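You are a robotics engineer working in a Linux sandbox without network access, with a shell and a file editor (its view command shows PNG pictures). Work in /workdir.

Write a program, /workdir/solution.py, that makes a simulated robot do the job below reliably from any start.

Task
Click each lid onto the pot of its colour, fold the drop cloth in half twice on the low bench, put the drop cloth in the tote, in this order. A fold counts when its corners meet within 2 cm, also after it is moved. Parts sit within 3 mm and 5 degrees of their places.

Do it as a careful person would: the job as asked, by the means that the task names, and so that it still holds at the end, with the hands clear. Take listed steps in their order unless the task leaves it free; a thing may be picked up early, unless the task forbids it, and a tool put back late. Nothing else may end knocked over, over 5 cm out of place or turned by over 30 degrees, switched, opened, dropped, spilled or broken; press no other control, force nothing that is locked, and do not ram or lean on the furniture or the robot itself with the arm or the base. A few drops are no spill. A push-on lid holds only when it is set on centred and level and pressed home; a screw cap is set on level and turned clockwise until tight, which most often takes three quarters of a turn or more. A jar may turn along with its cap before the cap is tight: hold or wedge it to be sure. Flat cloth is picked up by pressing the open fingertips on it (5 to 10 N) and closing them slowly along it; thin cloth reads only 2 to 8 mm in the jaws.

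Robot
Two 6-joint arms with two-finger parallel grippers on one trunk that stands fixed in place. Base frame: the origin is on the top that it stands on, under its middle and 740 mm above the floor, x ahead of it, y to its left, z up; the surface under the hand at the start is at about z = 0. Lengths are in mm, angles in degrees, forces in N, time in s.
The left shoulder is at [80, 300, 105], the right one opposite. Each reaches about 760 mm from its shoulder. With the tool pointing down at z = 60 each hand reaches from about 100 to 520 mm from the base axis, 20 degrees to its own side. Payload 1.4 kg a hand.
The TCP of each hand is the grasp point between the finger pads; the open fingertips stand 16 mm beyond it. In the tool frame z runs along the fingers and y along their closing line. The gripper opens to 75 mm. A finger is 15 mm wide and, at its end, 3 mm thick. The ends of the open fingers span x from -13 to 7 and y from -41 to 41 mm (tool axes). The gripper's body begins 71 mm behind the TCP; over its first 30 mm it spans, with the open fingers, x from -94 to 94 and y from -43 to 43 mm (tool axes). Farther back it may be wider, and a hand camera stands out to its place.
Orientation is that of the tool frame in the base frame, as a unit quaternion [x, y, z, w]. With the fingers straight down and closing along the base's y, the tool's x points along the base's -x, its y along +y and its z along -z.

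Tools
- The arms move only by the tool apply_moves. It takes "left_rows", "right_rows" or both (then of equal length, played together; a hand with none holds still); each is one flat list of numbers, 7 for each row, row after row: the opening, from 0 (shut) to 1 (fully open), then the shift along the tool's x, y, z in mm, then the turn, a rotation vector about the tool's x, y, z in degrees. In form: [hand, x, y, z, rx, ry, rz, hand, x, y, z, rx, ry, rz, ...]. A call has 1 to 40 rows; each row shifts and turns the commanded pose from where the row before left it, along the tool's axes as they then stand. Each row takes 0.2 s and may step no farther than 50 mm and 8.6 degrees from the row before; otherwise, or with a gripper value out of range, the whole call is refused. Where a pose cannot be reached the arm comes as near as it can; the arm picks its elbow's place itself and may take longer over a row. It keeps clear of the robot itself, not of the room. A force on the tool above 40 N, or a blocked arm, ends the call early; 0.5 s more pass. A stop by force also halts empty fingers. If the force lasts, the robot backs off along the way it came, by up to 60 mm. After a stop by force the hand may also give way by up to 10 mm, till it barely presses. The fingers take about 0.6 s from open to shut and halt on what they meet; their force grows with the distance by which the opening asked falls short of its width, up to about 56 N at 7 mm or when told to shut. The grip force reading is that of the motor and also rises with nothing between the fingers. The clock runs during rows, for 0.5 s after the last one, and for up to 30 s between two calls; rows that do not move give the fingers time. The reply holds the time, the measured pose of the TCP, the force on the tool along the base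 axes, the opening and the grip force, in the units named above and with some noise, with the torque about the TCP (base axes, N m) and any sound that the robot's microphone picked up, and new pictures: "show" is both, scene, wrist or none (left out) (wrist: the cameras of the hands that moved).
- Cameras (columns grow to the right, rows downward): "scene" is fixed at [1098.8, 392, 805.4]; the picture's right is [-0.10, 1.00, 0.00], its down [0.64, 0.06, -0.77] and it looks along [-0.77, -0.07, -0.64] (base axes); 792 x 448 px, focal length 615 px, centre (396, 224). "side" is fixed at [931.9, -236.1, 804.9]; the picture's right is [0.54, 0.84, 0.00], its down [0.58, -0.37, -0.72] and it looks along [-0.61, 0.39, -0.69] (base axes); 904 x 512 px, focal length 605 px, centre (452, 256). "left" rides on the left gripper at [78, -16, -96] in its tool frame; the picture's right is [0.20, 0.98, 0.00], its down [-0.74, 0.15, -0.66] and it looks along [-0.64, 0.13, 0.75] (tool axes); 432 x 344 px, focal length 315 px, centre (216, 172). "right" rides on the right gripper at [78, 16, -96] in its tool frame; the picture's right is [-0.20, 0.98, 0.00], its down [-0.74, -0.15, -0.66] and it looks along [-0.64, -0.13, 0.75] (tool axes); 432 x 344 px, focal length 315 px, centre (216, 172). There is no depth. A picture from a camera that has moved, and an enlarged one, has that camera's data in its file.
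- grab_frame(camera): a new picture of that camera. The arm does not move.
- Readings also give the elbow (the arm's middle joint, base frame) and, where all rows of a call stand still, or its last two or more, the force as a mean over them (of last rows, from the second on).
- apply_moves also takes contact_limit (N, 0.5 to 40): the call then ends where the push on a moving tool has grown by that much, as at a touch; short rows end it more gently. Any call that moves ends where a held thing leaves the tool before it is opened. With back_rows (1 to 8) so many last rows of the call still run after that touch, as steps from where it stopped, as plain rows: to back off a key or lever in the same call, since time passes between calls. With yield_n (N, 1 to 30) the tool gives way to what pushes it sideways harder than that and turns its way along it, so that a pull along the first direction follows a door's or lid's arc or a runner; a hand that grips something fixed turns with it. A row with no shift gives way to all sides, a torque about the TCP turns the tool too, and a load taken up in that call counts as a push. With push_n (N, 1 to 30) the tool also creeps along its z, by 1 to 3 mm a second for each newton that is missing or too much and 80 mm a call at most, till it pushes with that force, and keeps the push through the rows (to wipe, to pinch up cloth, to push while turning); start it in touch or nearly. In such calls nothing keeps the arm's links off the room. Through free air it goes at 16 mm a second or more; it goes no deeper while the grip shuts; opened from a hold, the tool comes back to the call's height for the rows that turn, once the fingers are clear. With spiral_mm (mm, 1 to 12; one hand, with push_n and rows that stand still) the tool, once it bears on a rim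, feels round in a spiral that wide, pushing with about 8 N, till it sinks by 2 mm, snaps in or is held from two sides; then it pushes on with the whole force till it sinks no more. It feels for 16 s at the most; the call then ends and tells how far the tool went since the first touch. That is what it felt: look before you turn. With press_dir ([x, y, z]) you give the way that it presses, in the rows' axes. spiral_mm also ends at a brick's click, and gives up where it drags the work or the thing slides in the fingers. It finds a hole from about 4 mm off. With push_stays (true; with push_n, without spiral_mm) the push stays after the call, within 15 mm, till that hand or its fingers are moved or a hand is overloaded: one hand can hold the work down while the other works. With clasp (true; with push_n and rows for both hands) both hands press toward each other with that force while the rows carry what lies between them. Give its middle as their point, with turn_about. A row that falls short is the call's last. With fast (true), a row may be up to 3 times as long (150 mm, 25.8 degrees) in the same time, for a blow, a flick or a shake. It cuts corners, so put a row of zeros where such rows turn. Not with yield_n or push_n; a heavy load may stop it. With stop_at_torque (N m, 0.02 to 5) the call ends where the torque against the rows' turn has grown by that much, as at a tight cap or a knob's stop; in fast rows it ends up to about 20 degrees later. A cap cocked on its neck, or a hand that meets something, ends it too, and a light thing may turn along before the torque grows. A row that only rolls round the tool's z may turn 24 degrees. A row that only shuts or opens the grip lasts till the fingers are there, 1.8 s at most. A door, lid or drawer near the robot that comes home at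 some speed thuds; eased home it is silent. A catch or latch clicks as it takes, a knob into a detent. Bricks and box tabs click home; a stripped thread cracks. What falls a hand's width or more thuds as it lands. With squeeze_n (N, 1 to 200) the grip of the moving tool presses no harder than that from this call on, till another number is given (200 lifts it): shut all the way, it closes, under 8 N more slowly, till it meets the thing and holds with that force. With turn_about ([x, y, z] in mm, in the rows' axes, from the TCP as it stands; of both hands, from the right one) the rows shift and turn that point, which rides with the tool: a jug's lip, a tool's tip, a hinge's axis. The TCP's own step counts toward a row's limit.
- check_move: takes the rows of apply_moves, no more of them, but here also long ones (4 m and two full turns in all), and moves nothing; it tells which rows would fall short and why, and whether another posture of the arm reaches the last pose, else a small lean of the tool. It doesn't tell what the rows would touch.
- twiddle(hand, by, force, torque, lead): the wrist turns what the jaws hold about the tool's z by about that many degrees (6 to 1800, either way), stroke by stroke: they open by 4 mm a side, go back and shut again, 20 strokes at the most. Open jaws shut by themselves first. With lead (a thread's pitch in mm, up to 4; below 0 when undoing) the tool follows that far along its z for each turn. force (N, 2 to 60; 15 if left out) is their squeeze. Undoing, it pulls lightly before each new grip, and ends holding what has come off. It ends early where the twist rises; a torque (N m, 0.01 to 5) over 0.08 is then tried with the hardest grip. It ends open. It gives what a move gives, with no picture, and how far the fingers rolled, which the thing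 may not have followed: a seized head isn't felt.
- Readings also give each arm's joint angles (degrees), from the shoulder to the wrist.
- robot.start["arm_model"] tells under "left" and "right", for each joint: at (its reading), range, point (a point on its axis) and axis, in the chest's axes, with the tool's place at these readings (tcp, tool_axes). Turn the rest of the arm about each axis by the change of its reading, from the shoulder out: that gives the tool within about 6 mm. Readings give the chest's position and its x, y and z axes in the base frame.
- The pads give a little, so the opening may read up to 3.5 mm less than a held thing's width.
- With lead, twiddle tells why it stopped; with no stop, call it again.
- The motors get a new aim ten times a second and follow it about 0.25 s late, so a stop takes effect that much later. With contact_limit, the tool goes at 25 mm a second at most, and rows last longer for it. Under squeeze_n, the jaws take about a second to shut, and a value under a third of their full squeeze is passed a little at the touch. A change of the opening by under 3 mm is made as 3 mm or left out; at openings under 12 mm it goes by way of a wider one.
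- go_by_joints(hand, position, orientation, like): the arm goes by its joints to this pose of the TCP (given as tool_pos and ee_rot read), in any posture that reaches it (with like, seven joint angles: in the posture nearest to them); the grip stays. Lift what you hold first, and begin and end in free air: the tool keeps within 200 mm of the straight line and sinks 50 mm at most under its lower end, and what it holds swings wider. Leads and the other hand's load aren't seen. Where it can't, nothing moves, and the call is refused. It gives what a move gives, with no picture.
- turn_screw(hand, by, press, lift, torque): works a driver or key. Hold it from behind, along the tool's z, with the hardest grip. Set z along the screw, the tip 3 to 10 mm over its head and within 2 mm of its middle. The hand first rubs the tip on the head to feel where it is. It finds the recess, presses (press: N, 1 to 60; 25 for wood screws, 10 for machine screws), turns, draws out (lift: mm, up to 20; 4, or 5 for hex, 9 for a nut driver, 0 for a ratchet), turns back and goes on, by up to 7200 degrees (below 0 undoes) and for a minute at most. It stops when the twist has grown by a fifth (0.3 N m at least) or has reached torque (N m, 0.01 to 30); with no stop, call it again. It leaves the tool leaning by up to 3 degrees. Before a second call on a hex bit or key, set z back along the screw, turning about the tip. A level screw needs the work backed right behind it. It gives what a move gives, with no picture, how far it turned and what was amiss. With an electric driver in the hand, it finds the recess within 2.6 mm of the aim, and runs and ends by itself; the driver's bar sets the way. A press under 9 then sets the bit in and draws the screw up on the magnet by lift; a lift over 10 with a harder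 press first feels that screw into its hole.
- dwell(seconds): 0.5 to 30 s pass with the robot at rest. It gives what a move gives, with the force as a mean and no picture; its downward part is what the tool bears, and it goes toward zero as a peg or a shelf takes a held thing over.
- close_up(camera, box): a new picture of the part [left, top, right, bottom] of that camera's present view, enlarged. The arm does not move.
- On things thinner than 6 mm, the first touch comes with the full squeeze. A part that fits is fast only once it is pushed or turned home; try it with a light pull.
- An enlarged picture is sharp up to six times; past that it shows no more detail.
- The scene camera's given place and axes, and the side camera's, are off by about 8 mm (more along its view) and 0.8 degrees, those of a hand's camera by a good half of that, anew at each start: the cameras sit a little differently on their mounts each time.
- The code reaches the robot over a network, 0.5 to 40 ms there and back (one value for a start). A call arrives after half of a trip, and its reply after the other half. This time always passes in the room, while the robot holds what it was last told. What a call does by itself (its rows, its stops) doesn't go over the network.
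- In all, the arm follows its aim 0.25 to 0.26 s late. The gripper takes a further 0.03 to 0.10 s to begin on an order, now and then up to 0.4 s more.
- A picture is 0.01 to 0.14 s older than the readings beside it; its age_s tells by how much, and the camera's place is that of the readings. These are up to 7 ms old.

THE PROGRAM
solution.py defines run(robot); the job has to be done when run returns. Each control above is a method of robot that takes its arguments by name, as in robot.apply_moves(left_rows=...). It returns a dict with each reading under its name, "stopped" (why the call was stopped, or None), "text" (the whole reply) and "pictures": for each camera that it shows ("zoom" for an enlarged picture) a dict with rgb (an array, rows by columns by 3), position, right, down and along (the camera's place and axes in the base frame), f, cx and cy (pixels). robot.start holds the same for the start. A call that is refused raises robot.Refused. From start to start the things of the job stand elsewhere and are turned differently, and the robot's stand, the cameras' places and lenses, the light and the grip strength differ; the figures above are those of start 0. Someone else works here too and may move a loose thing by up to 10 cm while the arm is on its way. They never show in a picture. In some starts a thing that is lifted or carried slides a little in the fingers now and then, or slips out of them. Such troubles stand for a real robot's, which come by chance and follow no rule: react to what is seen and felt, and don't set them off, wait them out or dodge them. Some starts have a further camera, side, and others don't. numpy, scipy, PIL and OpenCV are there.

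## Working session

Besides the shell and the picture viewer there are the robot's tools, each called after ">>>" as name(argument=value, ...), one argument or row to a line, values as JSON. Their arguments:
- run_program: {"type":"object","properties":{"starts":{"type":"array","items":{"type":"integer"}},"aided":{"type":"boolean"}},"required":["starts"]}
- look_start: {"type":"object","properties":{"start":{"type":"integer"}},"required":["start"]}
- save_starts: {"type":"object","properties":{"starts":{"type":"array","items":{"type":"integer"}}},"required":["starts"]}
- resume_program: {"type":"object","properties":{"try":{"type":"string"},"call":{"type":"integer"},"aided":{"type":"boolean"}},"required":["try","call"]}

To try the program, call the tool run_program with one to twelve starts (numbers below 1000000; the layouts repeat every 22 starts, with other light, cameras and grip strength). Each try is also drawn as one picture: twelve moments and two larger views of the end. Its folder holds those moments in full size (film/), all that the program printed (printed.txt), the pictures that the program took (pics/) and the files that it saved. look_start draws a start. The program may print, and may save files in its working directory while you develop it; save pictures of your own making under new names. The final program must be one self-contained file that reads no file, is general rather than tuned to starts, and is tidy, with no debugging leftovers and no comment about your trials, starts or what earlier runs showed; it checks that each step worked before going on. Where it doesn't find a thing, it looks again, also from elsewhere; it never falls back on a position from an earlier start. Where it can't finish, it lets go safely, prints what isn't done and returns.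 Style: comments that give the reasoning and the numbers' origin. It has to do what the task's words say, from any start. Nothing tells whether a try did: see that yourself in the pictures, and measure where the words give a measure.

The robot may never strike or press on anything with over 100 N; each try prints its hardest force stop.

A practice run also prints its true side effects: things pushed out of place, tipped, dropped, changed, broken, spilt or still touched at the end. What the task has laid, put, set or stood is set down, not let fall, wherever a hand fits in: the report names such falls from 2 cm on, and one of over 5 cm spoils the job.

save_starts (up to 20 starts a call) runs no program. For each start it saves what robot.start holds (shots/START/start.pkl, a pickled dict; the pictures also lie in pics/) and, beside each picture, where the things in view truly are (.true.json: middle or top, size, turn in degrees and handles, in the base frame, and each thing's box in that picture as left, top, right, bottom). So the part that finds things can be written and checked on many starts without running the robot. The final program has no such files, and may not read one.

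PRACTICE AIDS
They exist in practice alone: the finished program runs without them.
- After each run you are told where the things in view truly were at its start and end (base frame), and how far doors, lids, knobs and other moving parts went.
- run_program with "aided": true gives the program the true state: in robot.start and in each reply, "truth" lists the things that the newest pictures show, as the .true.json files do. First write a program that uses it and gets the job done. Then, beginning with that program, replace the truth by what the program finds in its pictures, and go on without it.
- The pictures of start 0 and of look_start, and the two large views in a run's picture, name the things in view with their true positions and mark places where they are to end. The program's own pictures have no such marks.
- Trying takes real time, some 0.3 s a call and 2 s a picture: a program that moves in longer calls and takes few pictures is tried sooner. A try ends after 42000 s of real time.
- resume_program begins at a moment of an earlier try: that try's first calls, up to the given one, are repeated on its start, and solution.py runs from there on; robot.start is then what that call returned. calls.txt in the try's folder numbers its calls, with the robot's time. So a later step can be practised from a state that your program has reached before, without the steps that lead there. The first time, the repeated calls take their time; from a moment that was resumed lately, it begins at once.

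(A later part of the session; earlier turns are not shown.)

```bash
cd /workdir; d=$(ls -d runs/107*); tail -5 $d/printed.txt | cut -c1-200; grep -E "NIP|PUT|##" $d/notes.txt | sed 's/  */ /g; s/, /,/g' | cut -c1-330
```

```text
saved p after own call 40
3: ## hang t=384 [[290,375,509],[167,82,499],[216,62,13],[333,388,32]] sides [317 488 346 479] [('l',0,20,1.5,'F'),('r',1,17,1.5,'F')]
8: ## half t=390 [[611,220,250],[479,-51,242],[223,37,1],[387,351,1]] sides [301 362 354 359] [('l',0,18,1.5,'F'),('r',1,16,1.5,'F')]
25: ## placed t=414 [[399,332,26],[241,52,22],[223,37,1],[385,352,1]] sides [321 31 354 34] [('l',0,18,1.5,'F'),('r',1,13,1.5,'F')]
40: ## patted t=432 [[376,355,6],[220,47,5],[221,39,1],[387,354,1]] sides [345 9 356 12] []
53: NIP left tilt -5 F 4 inset 27 o 0.00 [[4,10,0],[0,0,5]] > [[-3,7,0],[-6,-4,7]] tip [20. -6. -0.]
66: NIP left tilt -2 F 4 inset 27 o 1.90 [[2,10,0],[0,0,9]] > [[5,7,0],[25,-9,19]] tip [20. -0. 0.]
91: PUT left rel 1 lifted 1 up [[0,0,0],[40,-20,63]] tip [25. 0. -1.] down [[-3,1,0],[29,-9,19]] let [[-2,-3,0],[3,-1,21]] pat [[-3,-2,0],[-4,-1,11]]
105: NIP right tilt -5 F 4 inset 27 o 1.50 [[-7,-17,0],[0,0,5]] > [[-11,-13,0],[19,-1,2]] tip [18. -0. 5.]
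132: PUT right rel 1 lifted 1 up [[0,0,0],[50,14,43]] tip [23. -2. 4.] down [[-4,-1,0],[23,-1,1]] let [[-1,-3,0],[13,-6,13]] pat [[-6,0,0],[4,-4,13]]
145: NIP left tilt -5 F 4 inset 27 o 1.90 [[-2,19,0],[0,0,16]] > [[-3,16,0],[25,-9,17]] tip [19. -4. -0.]
169: PUT left rel 0 lifted 1 up [[0,0,0],[46,-30,63]] tip [21. -5. -1.] down [[5,-5,0],[24,-10,17]] let [[18,-11,0],[17,-7,18]] pat [[17,-12,0],[13,-5,16]]
182: NIP right tilt -5 F 4 inset 27 o 2.20 [[-19,-15,0],[0,0,13]] > [[-26,-13,0],[19,0,13]] tip [17. 2. 5.]
206: PUT right rel 0 lifted 1 up [[0,0,1],[64,14,57]] tip [24. 0. 7.] down [[-4,0,0],[24,-1,14]] let [[-3,0,0],[8,-1,8]] pat [[-5,2,0],[5,0,2]]
218: NIP left tilt -5 F 4 inset 22 o 1.90 [[2,14,0],[0,0,13]] > [[-2,13,0],[16,-7,14]] tip [12. -4. -1.]
245: PUT left rel 1 lifted 1 up [[0,0,0],[36,-24,59]] tip [23. -1. -1.] down [[1,7,0],[28,-5,15]] let [[-1,4,0],[8,11,19]] pat [[-4,1,0],[-1,16,7]]
258: NIP right tilt -5 F 4 inset 22 o 2.20 [[-15,-16,0],[0,0,12]] > [[-22,-16,0],[12,-1,12]] tip [10. 2. 6.]
285: PUT right rel 1 lifted 1 up [[0,0,0],[56,14,58]] tip [23. -0. 5.] down [[0,0,0],[23,-3,12]] let [[3,-2,0],[14,-4,2]] pat [[-1,-1,0],[8,-3,2]]
297: NIP left tilt -5 F 4 inset 32 o 0.00 [[4,25,0],[0,0,0]] > [[-2,24,0],[-8,-2,0]] tip [23. -5. -0.]
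311: NIP left tilt -2 F 4 inset 32 o 0.00 [[5,26,0],[0,0,0]] > [[4,25,0],[-2,-1,0]] tip [27. -3. 0.]
324: NIP left tilt 1 F 4 inset 32 o 1.50 [[6,25,0],[0,0,0]] > [[7,22,0],[28,0,1]] tip [25. -2. -2.]
349: PUT left rel 1 lifted 1 up [[0,0,0],[37,-25,49]] tip [22. -1. -1.] down [[-2,-1,0],[25,1,2]] let [[-3,-2,0],[-4,3,7]] pat [[-3,-2,0],[-6,4,5]]
361: NIP right tilt -5 F 4 inset 32 o 2.20 [[-11,-20,0],[0,0,11]] > [[-17,-18,0],[23,0,8]] tip [21. 3. 5.]
388: PUT right rel 1 lifted 1 up [[0,0,0],[59,17,51]] tip [23. 0. 5.] down [[0,0,0],[24,-3,8]] let [[3,-2,0],[13,-4,2]] pat [[-3,0,0],[7,-2,2]]
400: NIP left tilt -5 F 4 inset 22 o 0.00 [[6,32,0],[0,0,1]] > [[5,32,0],[-10,-2,2]] tip [13. -5. -1.]
413: NIP left tilt -2 F 4 inset 22 o 0.00 [[14,34,0],[0,0,2]] > [[12,34,0],[-8,0,0]] tip [13. -4. -2.]
427: NIP left tilt 1 F 4 inset 22 o 1.50 [[20,34,0],[0,0,2]] > [[15,34,0],[15,3,0]] tip [12. -2. -2.]
449: PUT left rel 0 lifted 1 up [[0,0,0],[19,-35,45]] tip [23. -1. 7.] down [[0,2,0],[27,4,9]] let [[0,0,0],[0,-11,25]] pat [[-3,-2,0],[-19,-6,0]]
461: NIP right tilt -5 F 4 inset 22 o 2.20 [[-12,-33,0],[0,0,9]] > [[-6,-28,0],[12,0,10]] tip [9. 1. 6.]
485: PUT right rel 0 lifted 1 up [[0,0,0],[46,29,53]] tip [23. 0. 8.] down [[0,-1,0],[23,1,12]] let [[1,-3,0],[15,-3,8]] pat [[-3,-1,0],[3,8,3]]
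487: ## end t=1011 [[304,371,1],[178,64,4],[175,54,1],[346,364,1]] sides [331 10 354 42] []
```

```bash
cd /workdir; sed -n '/^class Corner/,/^def \|^class Chart/p' src/g_chart.py | cut -c1-150 | head -60; sed -n '/def hide/,/def corners/p' src/g_chart.py | cut -c1-160
```

```text
class Corner:
    """A corner of the cloth's outline; inward is the heading of its bisector. So much of each
    edge as blunt tells is missing next to the apex, where the tip is tucked under."""

    def __init__(self, place, inward, blunt=0.0):
        self.place, self.inward, self.blunt = at_height(place, 1.0), inward, blunt
        self.angle = 90 * DEG
        self.straight = 0.0  # the share of the worse edge that lies on a line
        self.hems = np.zeros(2)  # how dark the stitch lines are, right and left
        self.top = None  # in a stack, the way from the apex to the top layer's

    def edge(self, side):
        """The way along the right (-1) or left (1) edge, and the way out over it."""
        way = self.inward + side * self.angle / 2
        return along(way), along(way + side * np.pi / 2)

    @property
    def gap(self):
        return np.inf if self.top is None else norm(self.top)

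    @property
    def square(self):
        return abs(self.angle - 90 * DEG) < 14 * DEG and self.straight > 0.6

    @property
    def hemmed(self):
        """Only a true corner that lies about flat shows the stitch line along both edges."""
        return self.hems.min() > 0.013

    @property
    def flat(self):
        return self.hemmed and 55 < self.angle / DEG < 117 and self.straight > 0.25

    @property
    def likely(self):
        """Worth a closer look; from afar the stitches are faint."""
        return self.flat or self.square and (self.hems.min() > 0.005 or self.hems.max() > 0.02)

    def __repr__(self):
        return '%s(%s in %.0f angle %.0f straight %.2f hems %s)' % ('Blunt' if self.blunt else 'Corner', self.place[:2], self.inward / DEG, self.angle


class Chart:
    def hide(self, place, way):
        """Leaves out the outline of cloth that hangs from this place and runs this way."""
        passing = self.places + (self.shot.place - self.places) * place[2] / self.shot.place[2]
        self.bare = self.seen & ((passing - place) @ way < 0)
        self.cloth *= self.bare

    def at(self, image, points):
        index = (np.asarray(points) - self.places[0, 0]) / self.step
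        return map_coordinates(image, [index[..., 0], index[..., 1]], float, order=1)

    def corner_fits(self, places, headings, lengths):
        """How well right angles at these places, facing these ways, part cloth from wood. An
        edge counts as far as both its sides are in view; 12 mm of it give a fit of 0.7."""
        fits = []
        for way in headings:
            sides = []
            for side in (-1, 1):
                ahead, out = Corner(UP, way).edge(side)
                edge = places[:, None] + lengths[:, None] * ahead
                inner, outer = edge - 3.5 * out, edge + 4 * out
                seen = self.at(self.bare, inner) * self.at(self.bare, outer)
                steps = (self.at(self.cloth, inner) - self.at(self.cloth, outer)) * seen
                beyond = places[:, None] + np.arange(-9, 4, 4)[:, None] * ahead + 4 * out
                sides.append(steps.sum(1) / (seen.sum(1) + 1.2) - 0.3 * self.at(self.cloth, beyond).mean(1))
            fits.append(np.minimum(*sides))
        return np.array(fits)

    def stack(self, expected, reach):
        """The outline's corner where several layers lie on each other, or None."""
        places = square_round(expected.place, reach, max(1.5, reach / 35), 1.0)
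        headings = expected.inward + np.arange(-21, 22, 3) * DEG
        fits = self.corner_fits(places, headings, np.arange(7, 56, 4))
        way, k = np.nonzero(fits > fits.max() - 0.06)
        close = norm(places[k] - places[fits.max(0).argmax()]) < 12
        corner = Corner(places[k[close]].mean(0), headings[way[close]].mean())
        corner.hems = np.array([self.stitches(corner, side) for side in (-1, 1)])
        note('stack', fits.max(), corner, 'expected', expected.place)
        return corner if fits.max() > 0.5 else None

    def top_corner(self, outline):
        """The way from a stack's apex to its top layer's corner, or None if that is turned over
        or far off. Of all the dark lines there, its two stitch lines are the innermost."""
        steps = np.arange(0, 95, 0.5)
        right, left = (Corner(UP, outline.inward).edge(side)[0] for side in (-1, 1))
        apart = max(2.0, 2.2 * self.shot.mm_per_pixel(outline.place))
        fits = []
        for ahead, across in ((right, left), (left, right)):
            points = outline.place + steps[:, None, None] * ahead + steps[:, None] * across
            middle, *sides = (self.at(self.light, points + k * apart * across) for k in (0, -1, 1))
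            dark = np.clip((np.minimum(*sides) - middle) / 0.03 - 0.3, 0, 1) * self.at(self.seen, points)
            # How well a wavy line runs on from each place, over the next 20 mm or so.
            fit = np.zeros_like(dark)
            for k in range(len(steps) - 2, -1, -1):
                fit[k] = 0.975 * maximum_filter1d(fit[k + 1], 1 + k % 2 * 2) + 0.025 * dark[k]
            fits.append(fit)
        fit = np.minimum(fits[0], fits[1].T)
        peaks = (fit >= cv2.dilate(fit, np.ones((13, 13)))) & (fit > 0.46)
        note('top fit', fit.max(), fit[peaks] * 100)
        if not peaks.any():
            return None
        return (steps[max(np.argwhere(peaks), key=sum)] - HEM) @ [right, left]

    def best_fits(self, apexes, headings, blunt):
        """The four best corners with their apex in this mask."""
        every = max(1, round((2 + blunt / 20) / self.step))
        places = self.places[::every, ::every][apexes[::every, ::every]]
        fits = self.corner_fits(places, headings, blunt + np.arange(7, 40, 4))
        found = []
        while fits.size and fits.max() > 0.45 and len(found) < 4:
            way, k = np.unravel_index(fits.argmax(), fits.shape)
            found.append(self.refine(Corner(places[k], headings[way], blunt)))
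            fits[:, norm(places - places[k]) < 22] = 0
        return found

    def corners(self, near, reach, inward, spread):
```

```bash
cd /workdir; cat > /tmp/e1.py <<'E'
from sub import *
sub('h_spread.py','''    fingertip alone may sweep inward."""
''','''    fingertip alone may sweep inward. The fingertips' true tilt and place are a little off, so
    each try adds to tilt and inset."""
''')
sub('h_spread.py','''    sweep: float = 0.0

''','''    sweep: float = 0.0
    force: float = 7.0
    tries: tuple = ((0, 0), (2, 4), (-1, -2), (2, 8))

''')
between('h_spread.py','''        """The fingertips' true tilt and place are a little off, so each new try differs."""''','''            yield replace(''','''        for tilt, deeper in self.tries:
''')
sub('h_spread.py','else (8, 28)','else (4, 28)')
sub('h_spread.py','''class Hold:
''','''def skim(side, top):
    """A nip of the top layer alone, whose corner lies this way from the stack's apex. The outer
    fingertip floats, 2 mm lower at each try, so that the first thing it meets is that corner."""
    return Pinch(8, 41, 21, 1, side * 90 * DEG, -5 * DEG, top + 2 * UP, 30, 4,
                 ((0, 0), (3, 0), (6, 0), (8, 0)))


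class Hold:
''')
sub('h_spread.py','''        self.inset = np.array([pinch.held, (arm.tip - corner.place) @ along(corner.inward + np.pi / 2), 0])''',
'''        self.inset = np.array([pinch.held, (arm.tip - pinch.place(corner)) @ along(corner.inward + np.pi / 2), 0])''')
between('h_spread.py','''        force, least = 10 if''','''            arm.hold = Hold(''','''        if (self.room_for_fingers(place, tool, arm.opening) > 8 and self.press_on(arm, place, tool, pinch.force)
                and self.shut_on_cloth(arm, pinch.force, pinch.sweep * along(corner.inward)) >= 0.6 * pinch.layers):
''')
sub('g_chart.py','''        self.top = None  # in a stack, the way from the apex to the top layer's
''','''        # In a stack, the ways from the apex to the top layer's corner and to a covered one.
        self.top, self.covered = None, np.zeros(3)
''')
sub('g_chart.py','''        return np.inf if self.top is None else norm(self.top)''','''        return np.inf if self.top is None else norm(np.array([self.top, self.covered, self.top - self.covered])).max()''')

f='i_fold.py'
between(f,'''# Round the second fold the outer layer''','''# For the second fold the hands lift''','')
sub(f,"ARC_END = ((-26, 17, 22, 1), (-26, 3, 14, 1))","ARC_END = ((-26, 22, 22, 1),)")
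between(f,'''    def has_both_layers(''','''    def approach_stack(''','''    def leaves_layer(self, arm, corner):
        """Raises a pinch, inward so that it draws at nothing, and tells whether cloth still lies there."""
        inward = along(corner.inward)
        self.carry({arm: [arm.tip + 30 * UP + 45 * inward]}, speed=80)
        chart = self.chart_below(arm, corner, 70, 28)
        offsets = chart.places - corner.place
        wedge = offsets @ inward > np.abs(offsets @ np.cross(UP, inward)) - 8
        note('behind', chart.cloth[wedge].sum() * chart.step ** 2, 'of', chart.seen[wedge].sum())
        see(self, 'raised', arm, corner, False)
        return chart.cloth[wedge].sum() * chart.step ** 2 > 100

''')
between(f,'''    def take_stack(''','''    def find_lower_corners(''','''    def take_stack(self, arm, corner, pinch, loose=False, **options):
        """Pinches a stack's corner; of loose layers none may be left. Gives the corner as seen."""
        for variant in pinch.variants():
            corner, tool = self.approach_stack(arm, corner, variant, **options)
            if self.close_on(arm, corner, variant, tool):
                tip = arm.tip
                if not (loose and self.leaves_layer(arm, corner)):
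                    return corner
                self.begin_anew("a layer of the cloth has stayed behind")
                self.carry({arm: [at_height(tip, 18), at_height(tip, 7)]}, speed=50, rest=1)
                self.let_go([arm], 45)
        raise Trouble("a corner of the cloth is not to be had")

''')
between(f,'''        close by."""
        found = {}''','''            shifts = []''','''        close by. The held edge stays slack; taut, its hem would flop over and dig in."""
        found = {}
        for ahead, up in ((75, 50), (50, 35), (35, 25)):
            self.carry_edge(frame, width, span - 16, [(ahead, up)], speed=80)
''')
sub(f,'''            if len(found) == 2 and ahead < 60:
                break
''','')
between(f,'''                self.carry_edge(Frames(laid(0, OFFSET)''','''                lower = self.find_lower_corners(''','''                self.carry_edge(laid, width, span - 16, stops[int(laid.measure(self.near.tip)[0] < 0.4 * hang):],
                                speed=130)
''')
between(f,'''    def set_down_on(''','''                    for arm, c in lower.items()}''','''    def set_down_on(self, lower):
        """Lets the held corners go onto these."""
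        def tips(up):
            return {arm: c.place + turn(2, c.inward) @ arm.hold.inset + up * UP
''')
between(f,'''    def check_stack(''','''    def begin_anew(''','''    def look_over(self, arm, lower, layers):
        """Measures a corner that has just been laid on the lower one. That is covered as far as
        the outline has grown, less the 3 mm that the pat draws the whole stack along."""
        seen = self.chart(self.hand_shot(arm), lower.place, 100, 0.9, LAYER).stack(lower, 40) or lower
        see(self, 'over %s' % ((seen.place - lower.place) @ turn(2, lower.inward)), arm, lower, False)
        stack = self.measure_stack(arm, seen, layers)
        edges = np.array([lower.edge(side)[0] for side in (-1, 1)])
        covered = np.maximum(edges @ (lower.place - seen.place) - 3, 0)
        if layers == 2 and stack.top is not None:
            covered *= edges @ stack.top < 4
        stack.covered = covered @ edges
        note('gap', arm.name, stack.gap, 'covered', stack.covered @ turn(2, stack.inward))
        return stack

    def check_stack(self, arm, corner, layers, allowed):
        corner = self.measure_stack(arm, corner, layers)
        if corner.gap > allowed:
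            self.begin_anew("the cloth's corners do not meet")
        return corner

    def lay_again(self, stacks):
        """Takes the top layer off by its corners, far enough for the fold to roll either way,
        and brings it back. Gives the lower corners."""
        frame, width = self.frame_of(stacks)
        for arm in (self.far, self.near):
            top = 10 * along(stacks[arm].inward) if stacks[arm].top is None else stacks[arm].top
            self.take_stack(arm, stacks[arm], skim(frame.side, top), spread=15, both_ways=True,
                            fence=self.fence(arm, frame, width - 20))
        span = self.span_of(width)
        self.carry_edge(frame, width, span - 16, [(70, 45), (260, 185), (235, 210), (140, 120)], speed=130)
        lower = self.find_lower_corners(frame, width, span)
        if len(lower) < 2:
            raise Trouble("the cloth's lower edge does not lie flat")
        return lower

''')
between(f,'''        self.set_down_on(lower, frame(0, OFFSET)''','''    # -- the second fold''','''        return self.match_corners(lower)

    def match_corners(self, lower):
        """A corner unfolds a little differently each time it is let go, so the top layer is laid
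        again till both corners meet closely; that leaves room for the errors still to come."""
        for allowed in (9, 11, 12, 13, 15):
            self.set_down_on(lower)
            self.pat(lower)
            stacks = {arm: self.look_over(arm, lower[arm], 2) for arm in self.arms}
            see(self, 'patted')
            if max(stack.gap for stack in stacks.values()) < allowed:
                break
            if allowed < 15:
                lower = self.lay_again(stacks)
        else:
            self.begin_anew("the cloth's corners do not meet")
        self.among(self.drapes(50), lambda: self.park(stacks[self.far].place[None], [self.far]))
        save(self, 'once', lower=stacks)
        return stacks

''')
between(f,'''        between = nip(2, -side.side,''','''        place = pinch.place(corners[far])''','''        between = nip(2, -side.side, 0 if top is None else 0.5 * top)
        corners[near] = self.take_stack(near, corners[near], between, loose=True, spread=15)
''')
between(f,'''        ahead, inset, up, _ = ARC_END[-1]''','''    def lift_off(''','''        # The far hand lets go first, so that the side is never taut between the two.
        self.carry({far: [edge(-20, 20, 14)]}, speed=50, rest=1)
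        self.lift_off([far])
        corner = self.chart_below(near, lower[near], 80, 8).stack(lower[near], 20) or lower[near]
        note('again', corner.place - lower[near].place)
        tip = corner.place + 15 * along(corner.inward) + 11 * UP
        self.carry({near: [tip + 6 * UP, tip]}, {near: near.pose[1]}, speed=50, rest=1)
        self.settle(near, tip, 2, 3)
        see(self, 'placed', near, corner)
        self.lift_off([near])
        see(self, 'let', near, corner)
        self.pat({near: corner})
        lower[near] = self.look_over(near, corner, 4)
        self.among(self.drapes(50), lambda: self.park(lower[far].place[None], [far]))
        see(self, 'squared')
        save(self, 'twice', lower=lower)
        if lower[near].gap > GAP_ALLOWED:
            self.begin_anew("the cloth's corners do not meet")
        return lower

''')
sub(f,'''        # The far hand lets go first, so that the side is never taut between the two.
        self.carry({far: [edge(-20, 20, 14)]}, speed=50, rest=1)
''','''        # The far hand lets go first, so that the side is never taut between the two.
        far.wish, near.wish = far.pose[1], near.pose[1]
        self.carry({far: [edge(-20, 20, 14)]}, speed=50, rest=1)
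''')
sub(f,"self.carry({near: [tip + 6 * UP, tip]}, {near: near.pose[1]}, speed=50, rest=1)","self.carry({near: [tip + 6 * UP, tip]}, speed=50, rest=1)")
sub(f,'''        self.lift_off([far])
''','''        self.lift_off([far])
        self.carry({far: [at_height(far.tip, 110)]})
        self.among(self.drapes(50), lambda: self.park(lower[far].place[None], [far]))
''')
sub(f,'''        lower[near] = self.look_over(near, corner, 4)
        self.among(self.drapes(50), lambda: self.park(lower[far].place[None], [far]))
''','''        lower[near] = self.look_over(near, corner, 4)
''')
E
PYTHONPATH=. python3 /tmp/e1.py; sed -n '/def park/,/^    def [a-oq-z]/p' src/b_motion.py | cut -c1-140; grep -n -A10 "^class Drape" src/*.py | cut -c1-150; cat dev/mock.py | cut -c1-170 | head -70
```

```text
src/f_hands.py:51:class Drape:
src/f_hands.py-52-    """Cloth that hangs from a hand."""
src/f_hands.py-53-
src/f_hands.py-54-    def __init__(self, tip):
src/f_hands.py-55-        self.tip = tip
src/f_hands.py-56-
src/f_hands.py-57-    def distance(self, points):
src/f_hands.py-58-        return post_distance(points, self.tip, 45, self.tip[2] - 20)
src/f_hands.py-59-
src/f_hands.py-60-
src/f_hands.py-61-class Hands(LidFitter):
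"""mock.py RUN..: runs the cloth part of src on an ideal robot with made-up sight, to catch slips of the pen"""
import sys,os,pickle,traceback
from pl import *
from lib import *
import lib
V=os.environ.get('V')
lib.note=(lambda *a:print(*a)) if V else (lambda *a: print(*a) if a[0] in('TROUBLE',) else None)
lib.traceback=traceback
exec(open('/workdir/src/z_run.py').read(),lib.__dict__)
class Fake:
    class Refused(Exception): pass
    def __init__(s,m):
        s.r=dict(m.reply,text='',stopped=None);s.m=m;s.span=[350,590,470,590,330,590,330];s.truth=None
    def pic(s,name):
        if name in s.m.wide:
            w=s.m.wide[name];p,a=w.told
        else:
            arm=getattr(s.m,name);w=s.m.mounts[arm];R=Rotation.from_quat(s.r[name+'_ee_rot']).as_matrix()
            p=s.r[name+'_tool_pos']+R@w.mount[0];a=w.mount[1]@R.T
        return dict(rgb=w.rgb,f=w.f,cx=w.centre[0],cy=w.centre[1],position=p,right=a[0],down=a[1],along=a[2])
    def apply_moves(s,show=None,**k):
        r=s.r=dict(s.r,pictures={})
        for h in('left','right'):
            if h+'_rows' in k:
                rows=np.reshape(k[h+'_rows'],(-1,7));assert np.isfinite(rows).all() and len(rows)<=40
                p=np.array(r[h+'_tool_pos']);R=Rotation.from_quat(r[h+'_ee_rot']).as_matrix()
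                for row in rows: p=p+R@row[1:4];R=R@from_rotvec(row[4:]*DEG)
                r[h+'_tool_pos']=p;r[h+'_ee_rot']=Rotation.from_matrix(R).as_quat();r[h+'_opening']=max(rows[-1,0]*75,2.6);r[h+'_force']=np.zeros(3)
                if show: r['pictures'][h]=s.pic(h)
        r['clock']+=.2*len(rows)+.5
        return r
    def grab_frame(s,camera): return dict(s.r,pictures={camera:s.pic(camera)})
    def close_up(s,camera,box): return dict(s.r,pictures={'zoom':s.pic(camera)})
    def go_by_joints(s,**k): return s.r
Arm.friction=lambda s,q:np.zeros(np.shape(q))+1e-9
lib.BACKLASH=1e-9
def good(p,way):
    c=Corner(p,way);c.hems=np.ones(2)*.03;c.straight=1;return c
def stack(s,e,reach): _stack(s,e,reach);return good(e.place,e.inward)
def corners(s,near,reach,inward,spread): _corners(s,near,20,inward,0);return [good(near,inward)]
_stack,_corners=Chart.stack,Chart.corners
Chart.stack,Chart.corners=stack,corners
lib.cloth_places=lambda ch:square_round(ch[0].places.mean((0,1)),70,3,1.)
_fit=lib.fit_edge
lib.fit_edge=lambda ch,f,w:f
def wrap_(cls,name,result):
    old=getattr(cls,name)
    def new(s,*a,**k): return result(s,old(s,*a,**k),*a)
    setattr(cls,name,new)
wrap_(Stower,'has_both_layers',lambda *a:True);wrap_(Stower,'cloth_on_rim',lambda *a:0)
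wrap_(Stower,'stretch',lambda s,*a:s.robot.span.pop(0) if s.robot.span else 330)
Stower.find_tote=lambda s,a:True
if os.path.exists('/workdir/dev/mock_more.py'): exec(open('/workdir/dev/mock_more.py').read())
for run in sys.argv[1:]:
    m=state(run,lib.Stower,'lids');m.robot=Fake(m)
    for a in m.arms: a.aim=a.reading.copy();a.lead[:]=0;a.wound=np.zeros(6);a.push=np.zeros(3)
    lib.PATIENCE=m.reply['clock']+300
    t=time.time();print(run,lib.put_cloth_away(m),'clock %.0f cpu %.0f'%(m.reply['clock'],time.time()-t),flush=True)
    for a in m.arms: a.hold=Hold(a,Corner(a.tip,0),scoop(20),1);a.opening=2
    m.regroup(True)
```

```bash
cd /workdir; cat > /tmp/e2.py <<'E'
from sub import *
f='i_fold.py'
sub(f,"        far.wish, near.wish = far.pose[1], near.pose[1]\n","        far.wish = far.pose[1]\n")
sub(f,'''        corner = self.chart_below(near, lower[near], 80, 8)''','''        self.follow({near: joint_line(near.q, self.upright(near, near.tip, yaw_of(near.pose[1]), near.q))}, 80)
        near.wish = near.pose[1]
        corner = self.chart_below(near, lower[near], 80, 8)''')
E
PYTHONPATH=. python3 /tmp/e2.py; sed -i "s/wrap_(Stower,'has_both_layers',lambda \*a:True)/wrap_(Stower,'leaves_layer',lambda *a:False)/" dev/mock.py; cat dev/mock_more.py; cat > dev/mock_more.py <<'E'
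import itertools
_tops=itertools.cycle([20,3,3,3,25,3,25,3,3,3,3,3,3])
_tc=Chart.top_corner
def tc(s,o): _tc(s,o);return next(_tops)*along(o.inward)
Chart.top_corner=tc
E
python3 build.py exp/util.py; cd dev; timeout 300 python3 mock.py 103_start3 2>&1 | tail -20 | cut -c1-200
```

```text
_top=Chart.top_corner;TOPS=itertools.cycle([3,16,3,None,12,3,14,3])
def top(s,o):
    _top(s,o);t=next(TOPS);return t and t*along(o.inward+.5)
Chart.top_corner=top
def fp(s,e): _fp(s,e);return e
_fp=Stower.find_packet;Stower.find_packet=fp
_hide=Chart.hide
def hide(s,*a): _hide(s,*a);s.cloth*=0
Chart.hide=hide
103_start3 [] clock 1038 cpu 82
```

```bash
cd /workdir; cat >> dev/mock_more.py <<'E'
def fp(s,e): _fp(s,e);return e
_fp=Stower.find_packet;Stower.find_packet=fp
E
(cat exp/lab_draw.py; cat <<'E'
_lo=Folder.look_over;N=[0]
def lo(s,*a):
    r=_lo(s,*a);N[0]+=1
    if N[0]==1: r.covered=r.covered+30*along(r.inward)
    return r
Folder.look_over=lo
def more(m,lower):
    V=lower[m.near]
    for tilts in ((-1,2,5,8),(2,5,8),(-5,-2,1,4)):
        try: renip(m,m.near,V.inward,[3,0,1,2] if 0 else ORDER(m),tilts,release=0,held=20,inset=28)
        except Trouble as t: note('PUT trouble',t)
        see(m,'squared')
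    save(m,'twice2',lower=lower)
    global scoop
    _s=scoop
    Stower.leading_yaw=lambda s,c,t:np.pi/2
    _ts=m.take_stack
    def ts(arm,corner,pinch,**o):
        tote=m.tote_frame(m.near.side);tail=corner.place+HITCH*along(corner.inward);stops=m.way_to_tote(corner.place,tail,tote)
        rolls=heading(trail(corner.place,tail,stops)-stops)-heading(stops-m.stower.base)
        side=min((1,-1),key=lambda y:np.abs(wrap(rolls+y*np.pi/2)).max())
        return _ts(arm,corner,replace(nip(2,side),tilt=6*DEG,inset=14),**o)
    m.take_stack=ts
    m.stow(lower)
def ORDER(m): return [3,0,1,2]
def main2(robot):
    m=setup(robot);f=m.plan_fold();f.origin=f(15)
    lower=m.double_over(f,WIDTH,m.strain_of_both_folds)
    more(m,m.fold_again(m.match_corners(lower)))
E
) > exp/m_draw.py; sed -i 's/c=truth_corners(m);d=c\[:,None\]-c;/c=truth_corners(m)[PERM];d=c[:,None]-c;/; 1i PERM=[0,1,2,3]' exp/lab_two.py; (cat exp/lab_nip.py exp/lab_two.py exp/m_draw.py; echo "PATIENCE=100;PERM=[3,2,1,0];main=main2") | sh mk.sh
```

```text
(no output)
```

>>> resume_program(
  try="085_start19",
  call=216,
  aided=true,
)

```text
start 19: the program crashed; ended at 943 s after 402 calls; force stops 0; side effects: none; picture: runs/108_start19/film.png
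truly, at the start (base frame, mm): pot lid middle [409.0, -248.0, 19.0], turned 120.0 degrees; pot lid middle [485.0, -239.0, 19.0], turned 90.0 degrees; pot lid middle [245.0, -239.0, 19.0], turned 90.0 degrees; pot lid middle [320.0, -264.0, 19.0], turned -15.0 degrees; drop cloth middle [352.0, 167.0, 27.0], its own corners [[292.0, 277.0, 1.0], [335.0, 172.0, 1.0], [292.0, 75.0, 1.0], [402.0, 119.0, 53.0]], 15% lying open; low bench top [200.0, 180.0, 0.0], turned 90.0 degrees; tote top [400.0, 551.0, 4.0], turned 109.0 degrees; paint pot board middle [365.0, -185.0, 9.0], turned 90.0 degrees; paint pot strip middle [365.0, -149.0, 33.0], turned 90.0 degrees; tote middle [400.0, 551.0, 30.0], turned 109.0 degrees
truly, at the end (base frame, mm): pot lid middle [409.0, -248.0, 19.0], turned 120.0 degrees; pot lid middle [485.0, -239.0, 19.0], turned 90.0 degrees; pot lid middle [245.0, -239.0, 19.0], turned 90.0 degrees; pot lid middle [320.0, -264.0, 19.0], turned -15.0 degrees; drop cloth middle [384.0, 595.0, 12.0], its own corners [[522.0, 589.0, 8.0], [522.0, 595.0, 8.0], [524.0, 595.0, 13.0], [528.0, 599.0, 5.0]], 23% lying open; low bench top [200.0, 180.0, 0.0], turned 90.0 degrees; tote top [400.0, 551.0, 4.0], turned 109.0 degrees; tote middle [400.0, 551.0, 30.0], turned 109.0 degrees; paint pot board middle [365.0, -185.0, 9.0], turned 90.0 degrees; paint pot strip middle [365.0, -149.0, 33.0], turned 90.0 degrees
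saved once after own call 153
saved twice after own call 245
saved twice2 after own call 368
Traceback (most recent call last):
  File "solution.py", line 3569, in run
    main(robot if type(robot).__name__ == 'Replay' else Recorder(robot))
    ~~~~^^^^^^^^^^^^^^^^^^^^^^^^^^^^^^^^^^^^^^^^^^^^^^^^^^^^^^^^^^^^^^^^
  File "solution.py", line 3770, in main2
    more(m,m.fold_again(m.match_corners(lower)))
    ~~~~^^^^^^^^^^^^^^^^^^^^^^^^^^^^^^^^^^^^^^^^
  File "solution.py", line 3765, in more
    m.stow(lower)
    ~~~~~~^^^^^^^
  File "solution.py", line 3535, in stow
    save(self, 'in', packet=packet)
    ~~~~^^^^^^^^^^^^^^^^^^^^^^^^^^^
  File "solution.py", line 3584, in save
    _P(open(name + '.pkl', 'wb')).dump(dict(m.__dict__, sightings=[])); print('saved', name, 'after own call', CALLS[0])
    ~~~~~~~~~~~~~~~~~~~~~~~~~~~~~~~~~~^^^^^^^^^^^^^^^^^^^^^^^^^^^^^^^^
AttributeError: Can't get local object 'more.<locals>.ts'
```

```bash
cd /workdir; d=$(ls -d runs/108*); tail -5 $d/printed.txt | cut -c1-200; grep -E "NIP|PUT|#|: gap|again|behind|shut" $d/notes.txt | sed 's/  */ /g; s/, /,/g; s/outline.*//' | cut -c1-300
```

```text
    ~~~~^^^^^^^^^^^^^^^^^^^^^^^^^^^
  File "solution.py", line 3584, in save
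    _P(open(name + '.pkl', 'wb')).dump(dict(m.__dict__, sightings=[])); print('saved', name, 'after own call', CALLS[0])
    ~~~~~~~~~~~~~~~~~~~~~~~~~~~~~~~~~~^^^^^^^^^^^^^^^^^^^^^^^^^^^^^^^^
AttributeError: Can't get local object 'more.<locals>.ts'
3: ## hang t=386 [[290,375,509],[167,83,500],[218,61,14],[333,388,32]] sides [316 489 347 479] [('l',0,20,1.5,'F'),('r',1,16,1.5,'F')]
3: ## L2 L3 L4 [[-36,-27,477],[-55,-343,468],[0,-347,-18]] MAX 591 top 509.00 tip [-20. -32. 465.] 
8: ## half t=393 [[612,220,254],[479,-52,244],[226,31,1],[383,350,1]] sides [302 360 355 365] [('l',0,18,1.5,'F'),('r',1,16,1.5,'F')]
8: ## L2 L3 L4 [[263,-16,253],[264,-318,243],[0,-356,0]] MAX 499 top 254.00 tip [267. -16. 235.] 
23: # placed left tip [24.3 -2.3 7.8] o 1.50 {0: [26,3,26],3: [3,-7,0]}
27: # placed right tip [27.4 1.9 8.1] o 1.50 {1: [28,0,21],2: [5,-6,0]}
29: ## placed t=423 [[398,331,27],[245,47,22],[226,33,1],[382,351,1]] sides [322 31 354 36] [('l',0,18,1.5,'F'),('r',1,13,1.5,'F')]
29: ## L2 L3 L4 [[-11,-23,26],[-333,-5,21],[-354,6,0]] MAX 354 top 27.00 tip [-13. -17. 8.] 
43: # over [-6.1 -8.7 0. ] left tip [12.2 -2.5 48. ] o 45.50 {0: [-1,-14,5],3: [2,-7,0]}
47: # measured [-2.1 -0.7 0. ] left tip [ 2.3 0.6 85. ] o 75.10 {0: [5,-2,5],3: [8,5,0]}
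47: gap left 9.57 covered [5.7 4.8 0. ]
48: # over [-1.6 4.3 0. ] right tip [ 8.4 0.9 41.9] o 44.40 {1: [7,5,4],2: [3,-4,0]}
52: # measured [3.9 5.3 0. ] right tip [-12.4 6.4 81.5] o 74.40 {1: [8,4,4],2: [3,-6,0]}
52: gap right 6.87 covered [ 0.9 -0.9 0. ]
54: ## patted t=455 [[374,353,6],[224,44,5],[223,34,1],[382,352,1]] sides [343 10 355 9] []
54: ## L2 L3 L4 [[-3,8,5],[-346,11,4],[-355,8,0]] MAX 356 top 18.00 tip [ 1. 7. 86.] 
64: shut [235.1 55.7 6.7] 0.00 31.60
76: shut [231.6 51.6 6.1] 1.10 58.90
77: # shut right tip [19.2 6.1 5.2] o 1.10 {1: [20,-2,10],2: [-4,-7,0]}
86: shut [376.1 339.4 0.8] 0.00 44.90
97: shut [372. 340.1 1.5] 0.00 45.00
108: shut [370.7 341.6 0. ] 1.50 58.50
109: # shut left tip [21. -2.5 -1. ] o 1.50 {0: [24,-4,6],3: [8,0,0]}
123: # placed left tip [21.1 -1.5 6.5] o 1.50 {0: [24,-4,13],3: [1,-3,0]}
127: # placed right tip [20.3 2.2 8. ] o 1.10 {1: [21,-7,13],2: [4,-9,2]}
129: ## placed t=576 [[378,334,14],[233,41,14],[217,33,3],[372,355,1]] sides [326 21 357 25] [('l',0,7,1.5,'r'),('r',1,10,1.1,'r')]
129: ## L2 L3 L4 [[-17,-14,13],[-343,-5,13],[-357,7,2]] MAX 357 top 19.00 tip [-13. -14. 6.] 
141: # over [-0.9 -4.2 0. ] left tip [15.2 -0.4 49.5] o 45.10 {0: [6,-10,8],3: [2,-5,0]}
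145: # measured [0.7 0.7 0. ] left tip [ 3.5 -0.1 83.2] o 75.10 {0: [7,0,8],3: [3,5,0]}
145: gap left 1.00 covered [0.5 0.4 0. ]
146: # over [-1.8 -2.6 0. ] right tip [ 7. 1.9 42. ] o 45.10 {1: [10,-4,9],2: [1,-8,0]}
150: # measured [7.8 2.8 0. ] right tip [-13.2 4.5 79. ] o 75.10 {1: [11,0,9],2: [2,-4,0]}
150: gap right 8.28 covered [0. 0. 0.]
152: ## patted t=606 [[367,349,9],[221,40,10],[214,33,1],[370,354,1]] sides [341 13 356 9] []
152: ## L2 L3 L4 [[-6,1,8],[-348,5,9],[-357,8,0]] MAX 357 top 18.00 tip [-4. 3. 83.] 
162: shut [236.2 45.8 0.4] 1.50 58.90
163: # shut left tip [27.3 5.9 -0.5] o 1.50 {1: [26,6,20],2: [6,3,0]}
165: behind 2096.9836 of 7136
165: # raised left tip [71.6 9.2 29.2] o 1.50 {2: [3,2,0]}
177: shut [237.5 40.5 1.2] 2.20 59.30
178: # shut left tip [30.8 0.7 0.2] o 2.20 {1: [29,5,21],2: [30,0,4]}
180: behind 37.19794 of 6686
180: # raised left tip [76.2 2.4 31.1] o 2.20 {}
192: shut [419.9 -51. 3.3] 2.20 54.30
193: # shut right tip [24.4 -0.5 2.3] o 2.20 {}
195: ## side t=673 [[365,336,9],[274,62,51],[279,56,34],[368,342,1]] sides [291 18 301 10] [('l',2,4,2.2,'r'),('r',2,179,2.2,'r')]
195: ## L2 L3 L4 [[-7,0,8],[-293,-37,50],[-296,-44,33]] MAX 301 top 51.00 tip [-294. -44. 29.] 
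198: ## dragged t=677 [[283,207,9],[217,-2,207],[223,-12,192],[286,213,1]] sides [295 19 301 10] [('l',2,5,2.2,'r'),('r',2,181,2.2,'r')]
198: ## L2 L3 L4 [[-7,1,8],[-225,-18,206],[-232,-27,191]] MAX 306 top 207.00 tip [-228. -26. 188.] 
204: ## creep t=685 [[282,206,9],[272,120,116],[283,118,100],[286,212,1]] sides [137 19 136 10] [('l',2,5,1.9,'r'),('r',2,181,2.2,'r')]
204: ## L2 L3 L4 [[-7,1,8],[-91,-21,115],[-88,-32,99]] MAX 148 top 116.00 tip [-90. -29. 95.] 
209: ## creep t=690 [[283,207,10],[283,150,85],[290,149,68],[286,212,1]] sides [94 18 92 10] [('l',2,5,1.9,'r'),('r',2,189,2.2,'r')]
209: ## L2 L3 L4 [[-6,1,9],[-59,-21,84],[-57,-27,67]] MAX 104 top 85.00 tip [-59. -25. 63.] 
214: ## creep t=695 [[283,207,10],[289,171,62],[295,172,44],[286,212,1]] sides [63 19 59 10] [('l',2,4,1.9,'r'),('r',2,194,2.2,'r')]
214: ## L2 L3 L4 [[-6,1,9],[-37,-18,61],[-34,-23,43]] MAX 74 top 62.00 tip [-35. -21. 39.] 
223: again [-1.7 -2.4 0. ]
227: # placed left tip [15.1 0.3 9.4] o 1.90 {0: [-7,5,3],1: [15,0,31],2: [16,4,12],3: [-10,8,0]}
231: # let left tip [11.8 -2.9 55.2] o 44.80 {0: [-6,5,4],1: [-11,2,5],2: [5,4,10],3: [-10,8,0]}
239: # over [-13.4 4.7 0. ] left tip [10.5 -2.7 48. ] o 45.10 {0: [-6,5,4],1: [-12,2,4],2: [-2,0,8],3: [-10,8,0]}
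243: # measured [ 8.8 -0.4 0. ] left tip [ 5.1 0.3 83.6] o 75.10 {0: [10,5,4],1: [4,2,4],2: [13,1,8],3: [6,8,0]}
243: gap left 10.29 covered [ 9.4 -4.1 0. ]
245: ## squared t=735 [[284,219,5],[279,223,5],[282,214,9],[285,224,1]] sides [ 6 10 13 6] []
245: ## L2 L3 L4 [[-5,-1,4],[-3,5,4],[-10,-1,8]] MAX 13 top 17.00 tip [-5. 6. 84.] 
256: shut [287.5 196.2 5.1] 0.00 20.90
257: NIP left tilt -1 F 4 inset 28 o 0.00 [[-8,7,0],[-4,4,4],[-9,1,4],[0,0,8]] > [[-12,5,0],[-8,2,3],[-13,0,4],[-8,-3,11]] tip [19. -3. 4.]
269: shut [283.9 199.4 3.6] 1.90 59.10
270: NIP left tilt 2 F 4 inset 28 o 1.90 [[-4,8,0],[0,4,3],[-5,3,4],[0,0,11]] > [[-6,6,0],[-2,3,2],[-6,1,2],[21,-5,17]] tip [22. -2. 3.]
292: PUT left rel 0 lifted 1 up [[-1,2,0],[3,0,4],[-2,-3,4],[47,-11,61]] tip [20. 1. 9.] down [[0,-3,0],[3,-5,1],[-1,-7,1],[20,-1,24]] let [[-1,0,0],[3,-2,3],[-2,-5,3],[-1,-1,12]] pat [[-1,1,0],[2,-1,2],[-3,-4,2],[-3,-2,8]]
294: ## squared t=803 [[278,226,3],[273,229,3],[275,230,9],[279,230,1]] sides [5 6 8 4] []
294: ## L2 L3 L4 [[-4,0,2],[-3,5,2],[-1,4,8]] MAX 9 top 20.00 tip [-9. -6. 46.] 
305: shut [283.8 209.4 3.8] 1.90 57.20
306: NIP left tilt 2 F 4 inset 28 o 1.90 [[2,4,0],[5,1,2],[0,-2,2],[0,0,8]] > [[1,2,0],[5,-1,2],[-1,-4,1],[23,-6,17]] tip [23. -1. 3.]
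329: PUT left rel 0 lifted 1 up [[0,2,0],[3,0,4],[-3,-2,4],[39,-5,62]] tip [20. 0. 9.] down [[-1,1,0],[2,-2,2],[-4,-5,1],[20,-4,24]] let [[-1,1,0],[2,-1,2],[-3,-4,2],[-3,-2,10]] pat [[-2,1,0],[1,-1,2],[-4,-3,2],[-5,-2,8]]
331: ## squared t=845 [[275,228,3],[270,232,3],[271,233,9],[275,232,1]] sides [6 6 9 4] []
331: ## L2 L3 L4 [[-4,-1,2],[-2,5,2],[0,4,8]] MAX 9 top 21.00 tip [-9. -7. 46.] 
342: shut [279.9 218.6 3.5] 1.50 58.70
343: NIP left tilt -5 F 4 inset 28 o 1.50 [[3,3,0],[6,1,2],[0,-1,2],[0,0,8]] > [[-4,4,0],[0,1,1],[-6,-1,2],[17,0,8]] tip [17. 1. 2.]
366: PUT left rel 0 lifted 1 up [[0,3,0],[3,0,4],[-3,-3,4],[42,-2,52]] tip [21. 1. 9.] down [[4,4,0],[7,1,2],[1,-1,3],[22,0,14]] let [[1,3,0],[4,0,2],[-1,-2,2],[7,-4,22]] pat [[0,4,0],[3,1,2],[-2,-2,2],[-3,-3,14]]
368: ## squared t=888 [[274,235,3],[269,239,3],[268,239,15],[275,239,1]] sides [ 6 12 15 4] []
368: ## L2 L3 L4 [[-4,-1,2],[-2,6,2],[-3,7,14]] MAX 16 top 21.00 tip [-9. -3. 43.] 
384: shut [419.3 18.2 3.4] 3.00 58.80
385: # shut left tip [30.3 1.7 2.6] o 3.00 {}
387: ## scooped t=918 [[274,231,3],[269,234,3],[269,230,14],[275,235,1]] sides [ 5 11 15 4] [('l',0,257,3.0,'r')]
387: ## L2 L3 L4 [[-4,0,2],[-3,5,2],[-7,4,13]] MAX 15 top 26.00 tip [-152. -212. 3.] 
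391: ## stow t=932 [[624,523,-67],[621,538,-75],[633,543,-76],[605,525,-67]] sides [17 13 34 19] [('l',3,237,3.0,'r')]
391: ## L2 L3 L4 [[-7,18,0],[-19,8,-8],[-29,17,-9]] MAX 34 top 124.00 tip [ -14. -159. 175.] 
396: ## stow t=937 [[522,589,8],[522,595,8],[523,595,13],[528,599,5]] sides [ 6 5 10 12] [('l',1,259,3.0,'r')]
396: ## L2 L3 L4 [[5,-11,3],[0,-7,3],[1,-6,8]] MAX 12 top 65.00 tip [-147. -220. 20.] 
```

```bash
cd /workdir/dev; python3 ks.py 108 "(squared|scooped|stow|rim) F" 6 310; python3 two.py 85 2>&1 | cut -c1-170 | awk 'NR<=60' | head -5; cat two.py | cut -c1-260
```

```text
16
088/19 115 yaw  -93 lev 4.27 F  5.4 z -1.6 tip [15, 1, -1] o 1.90 [[13, 7, 10], [12, -3, 17]] beh ['0'] []
089/19 118 yaw  -88 lev 3.41 F  8.0 z -2.1 tip [14, 4, -1] o 2.20 [[13, 6, 8], [13, 7, 9]] beh ['2'] []
089/19 348 yaw  -89 lev 1.55 F  7.7 z -0.1 tip [20, 1, 1] o 2.20 [[55, 41, 10], [17, -3, 12]] beh [] []
091/19 148 yaw  -87 lev 3.15 F  8.6 z -2. tip [22, 4, -1] o 2.20 [[21, 5, 9], [22, 7, 11]] beh ['1'] []
092/19 12 yaw  -87 lev 3.37 F  7.8 z -2.1 tip [24, 3, -1] o 2.20 [[22, 5, 8], [22, 5, 12]] beh ['3'] ['46']
"""all pinches at which two true corners were near"""
import re,glob,ast,sys,numpy as np
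for f in sorted(glob.glob('/workdir/runs/*/notes.txt')):
    run=f.split('/')[-2]
    if int(run[:3])<int(sys.argv[1]): continue
    L=open(f).read().split('\n')
    for i,l in enumerate(L):
        m=re.search(r'# shut (\w+) tip \[([^]]*)\] o ([\d.]+) (\{.*\})',l)
        if not m: continue
        d=ast.literal_eval(m[4])
        if len(d)!=2 or set(d) not in({0,3},{1,2}): continue
        pr=[x for x in L[max(0,i-4):i] if 'pressed' in x];pi=[x for x in L[max(0,i-5):i] if 'pinch' in x]
        if not pr or not pi: continue
        p=re.search(r'pressed \[([^]]*)\] \[([^]]*)\](?: level ([-\d.]+))?',pr[-1]);q=re.search(r' in (-?\d+).* yaw ([-\d.]+)',pi[-1])
        if not p or not q: continue
        be=[re.search(r'behind (\w+)',x)[1] for x in L[i:i+5] if 'behind' in x]
        nx=[re.search(r'MAX (\d+)',y)[1] for x,y in zip(L[i:i+120],L[i+1:i+121]) if '## squared' in x and 'MAX' in y]
        print(run.replace('_start','/'),l.split(':')[0],'yaw %4d'%((float(q[2])-float(q[1])+180)%360-180),'lev',p[3],'F',p[2].split(',')[2],'z',p[1].split()[2],'tip',np.array(m[2].split(),float).round().astype(int).tolist(),'o',m[3],list(d.values()),'beh',be[:
```

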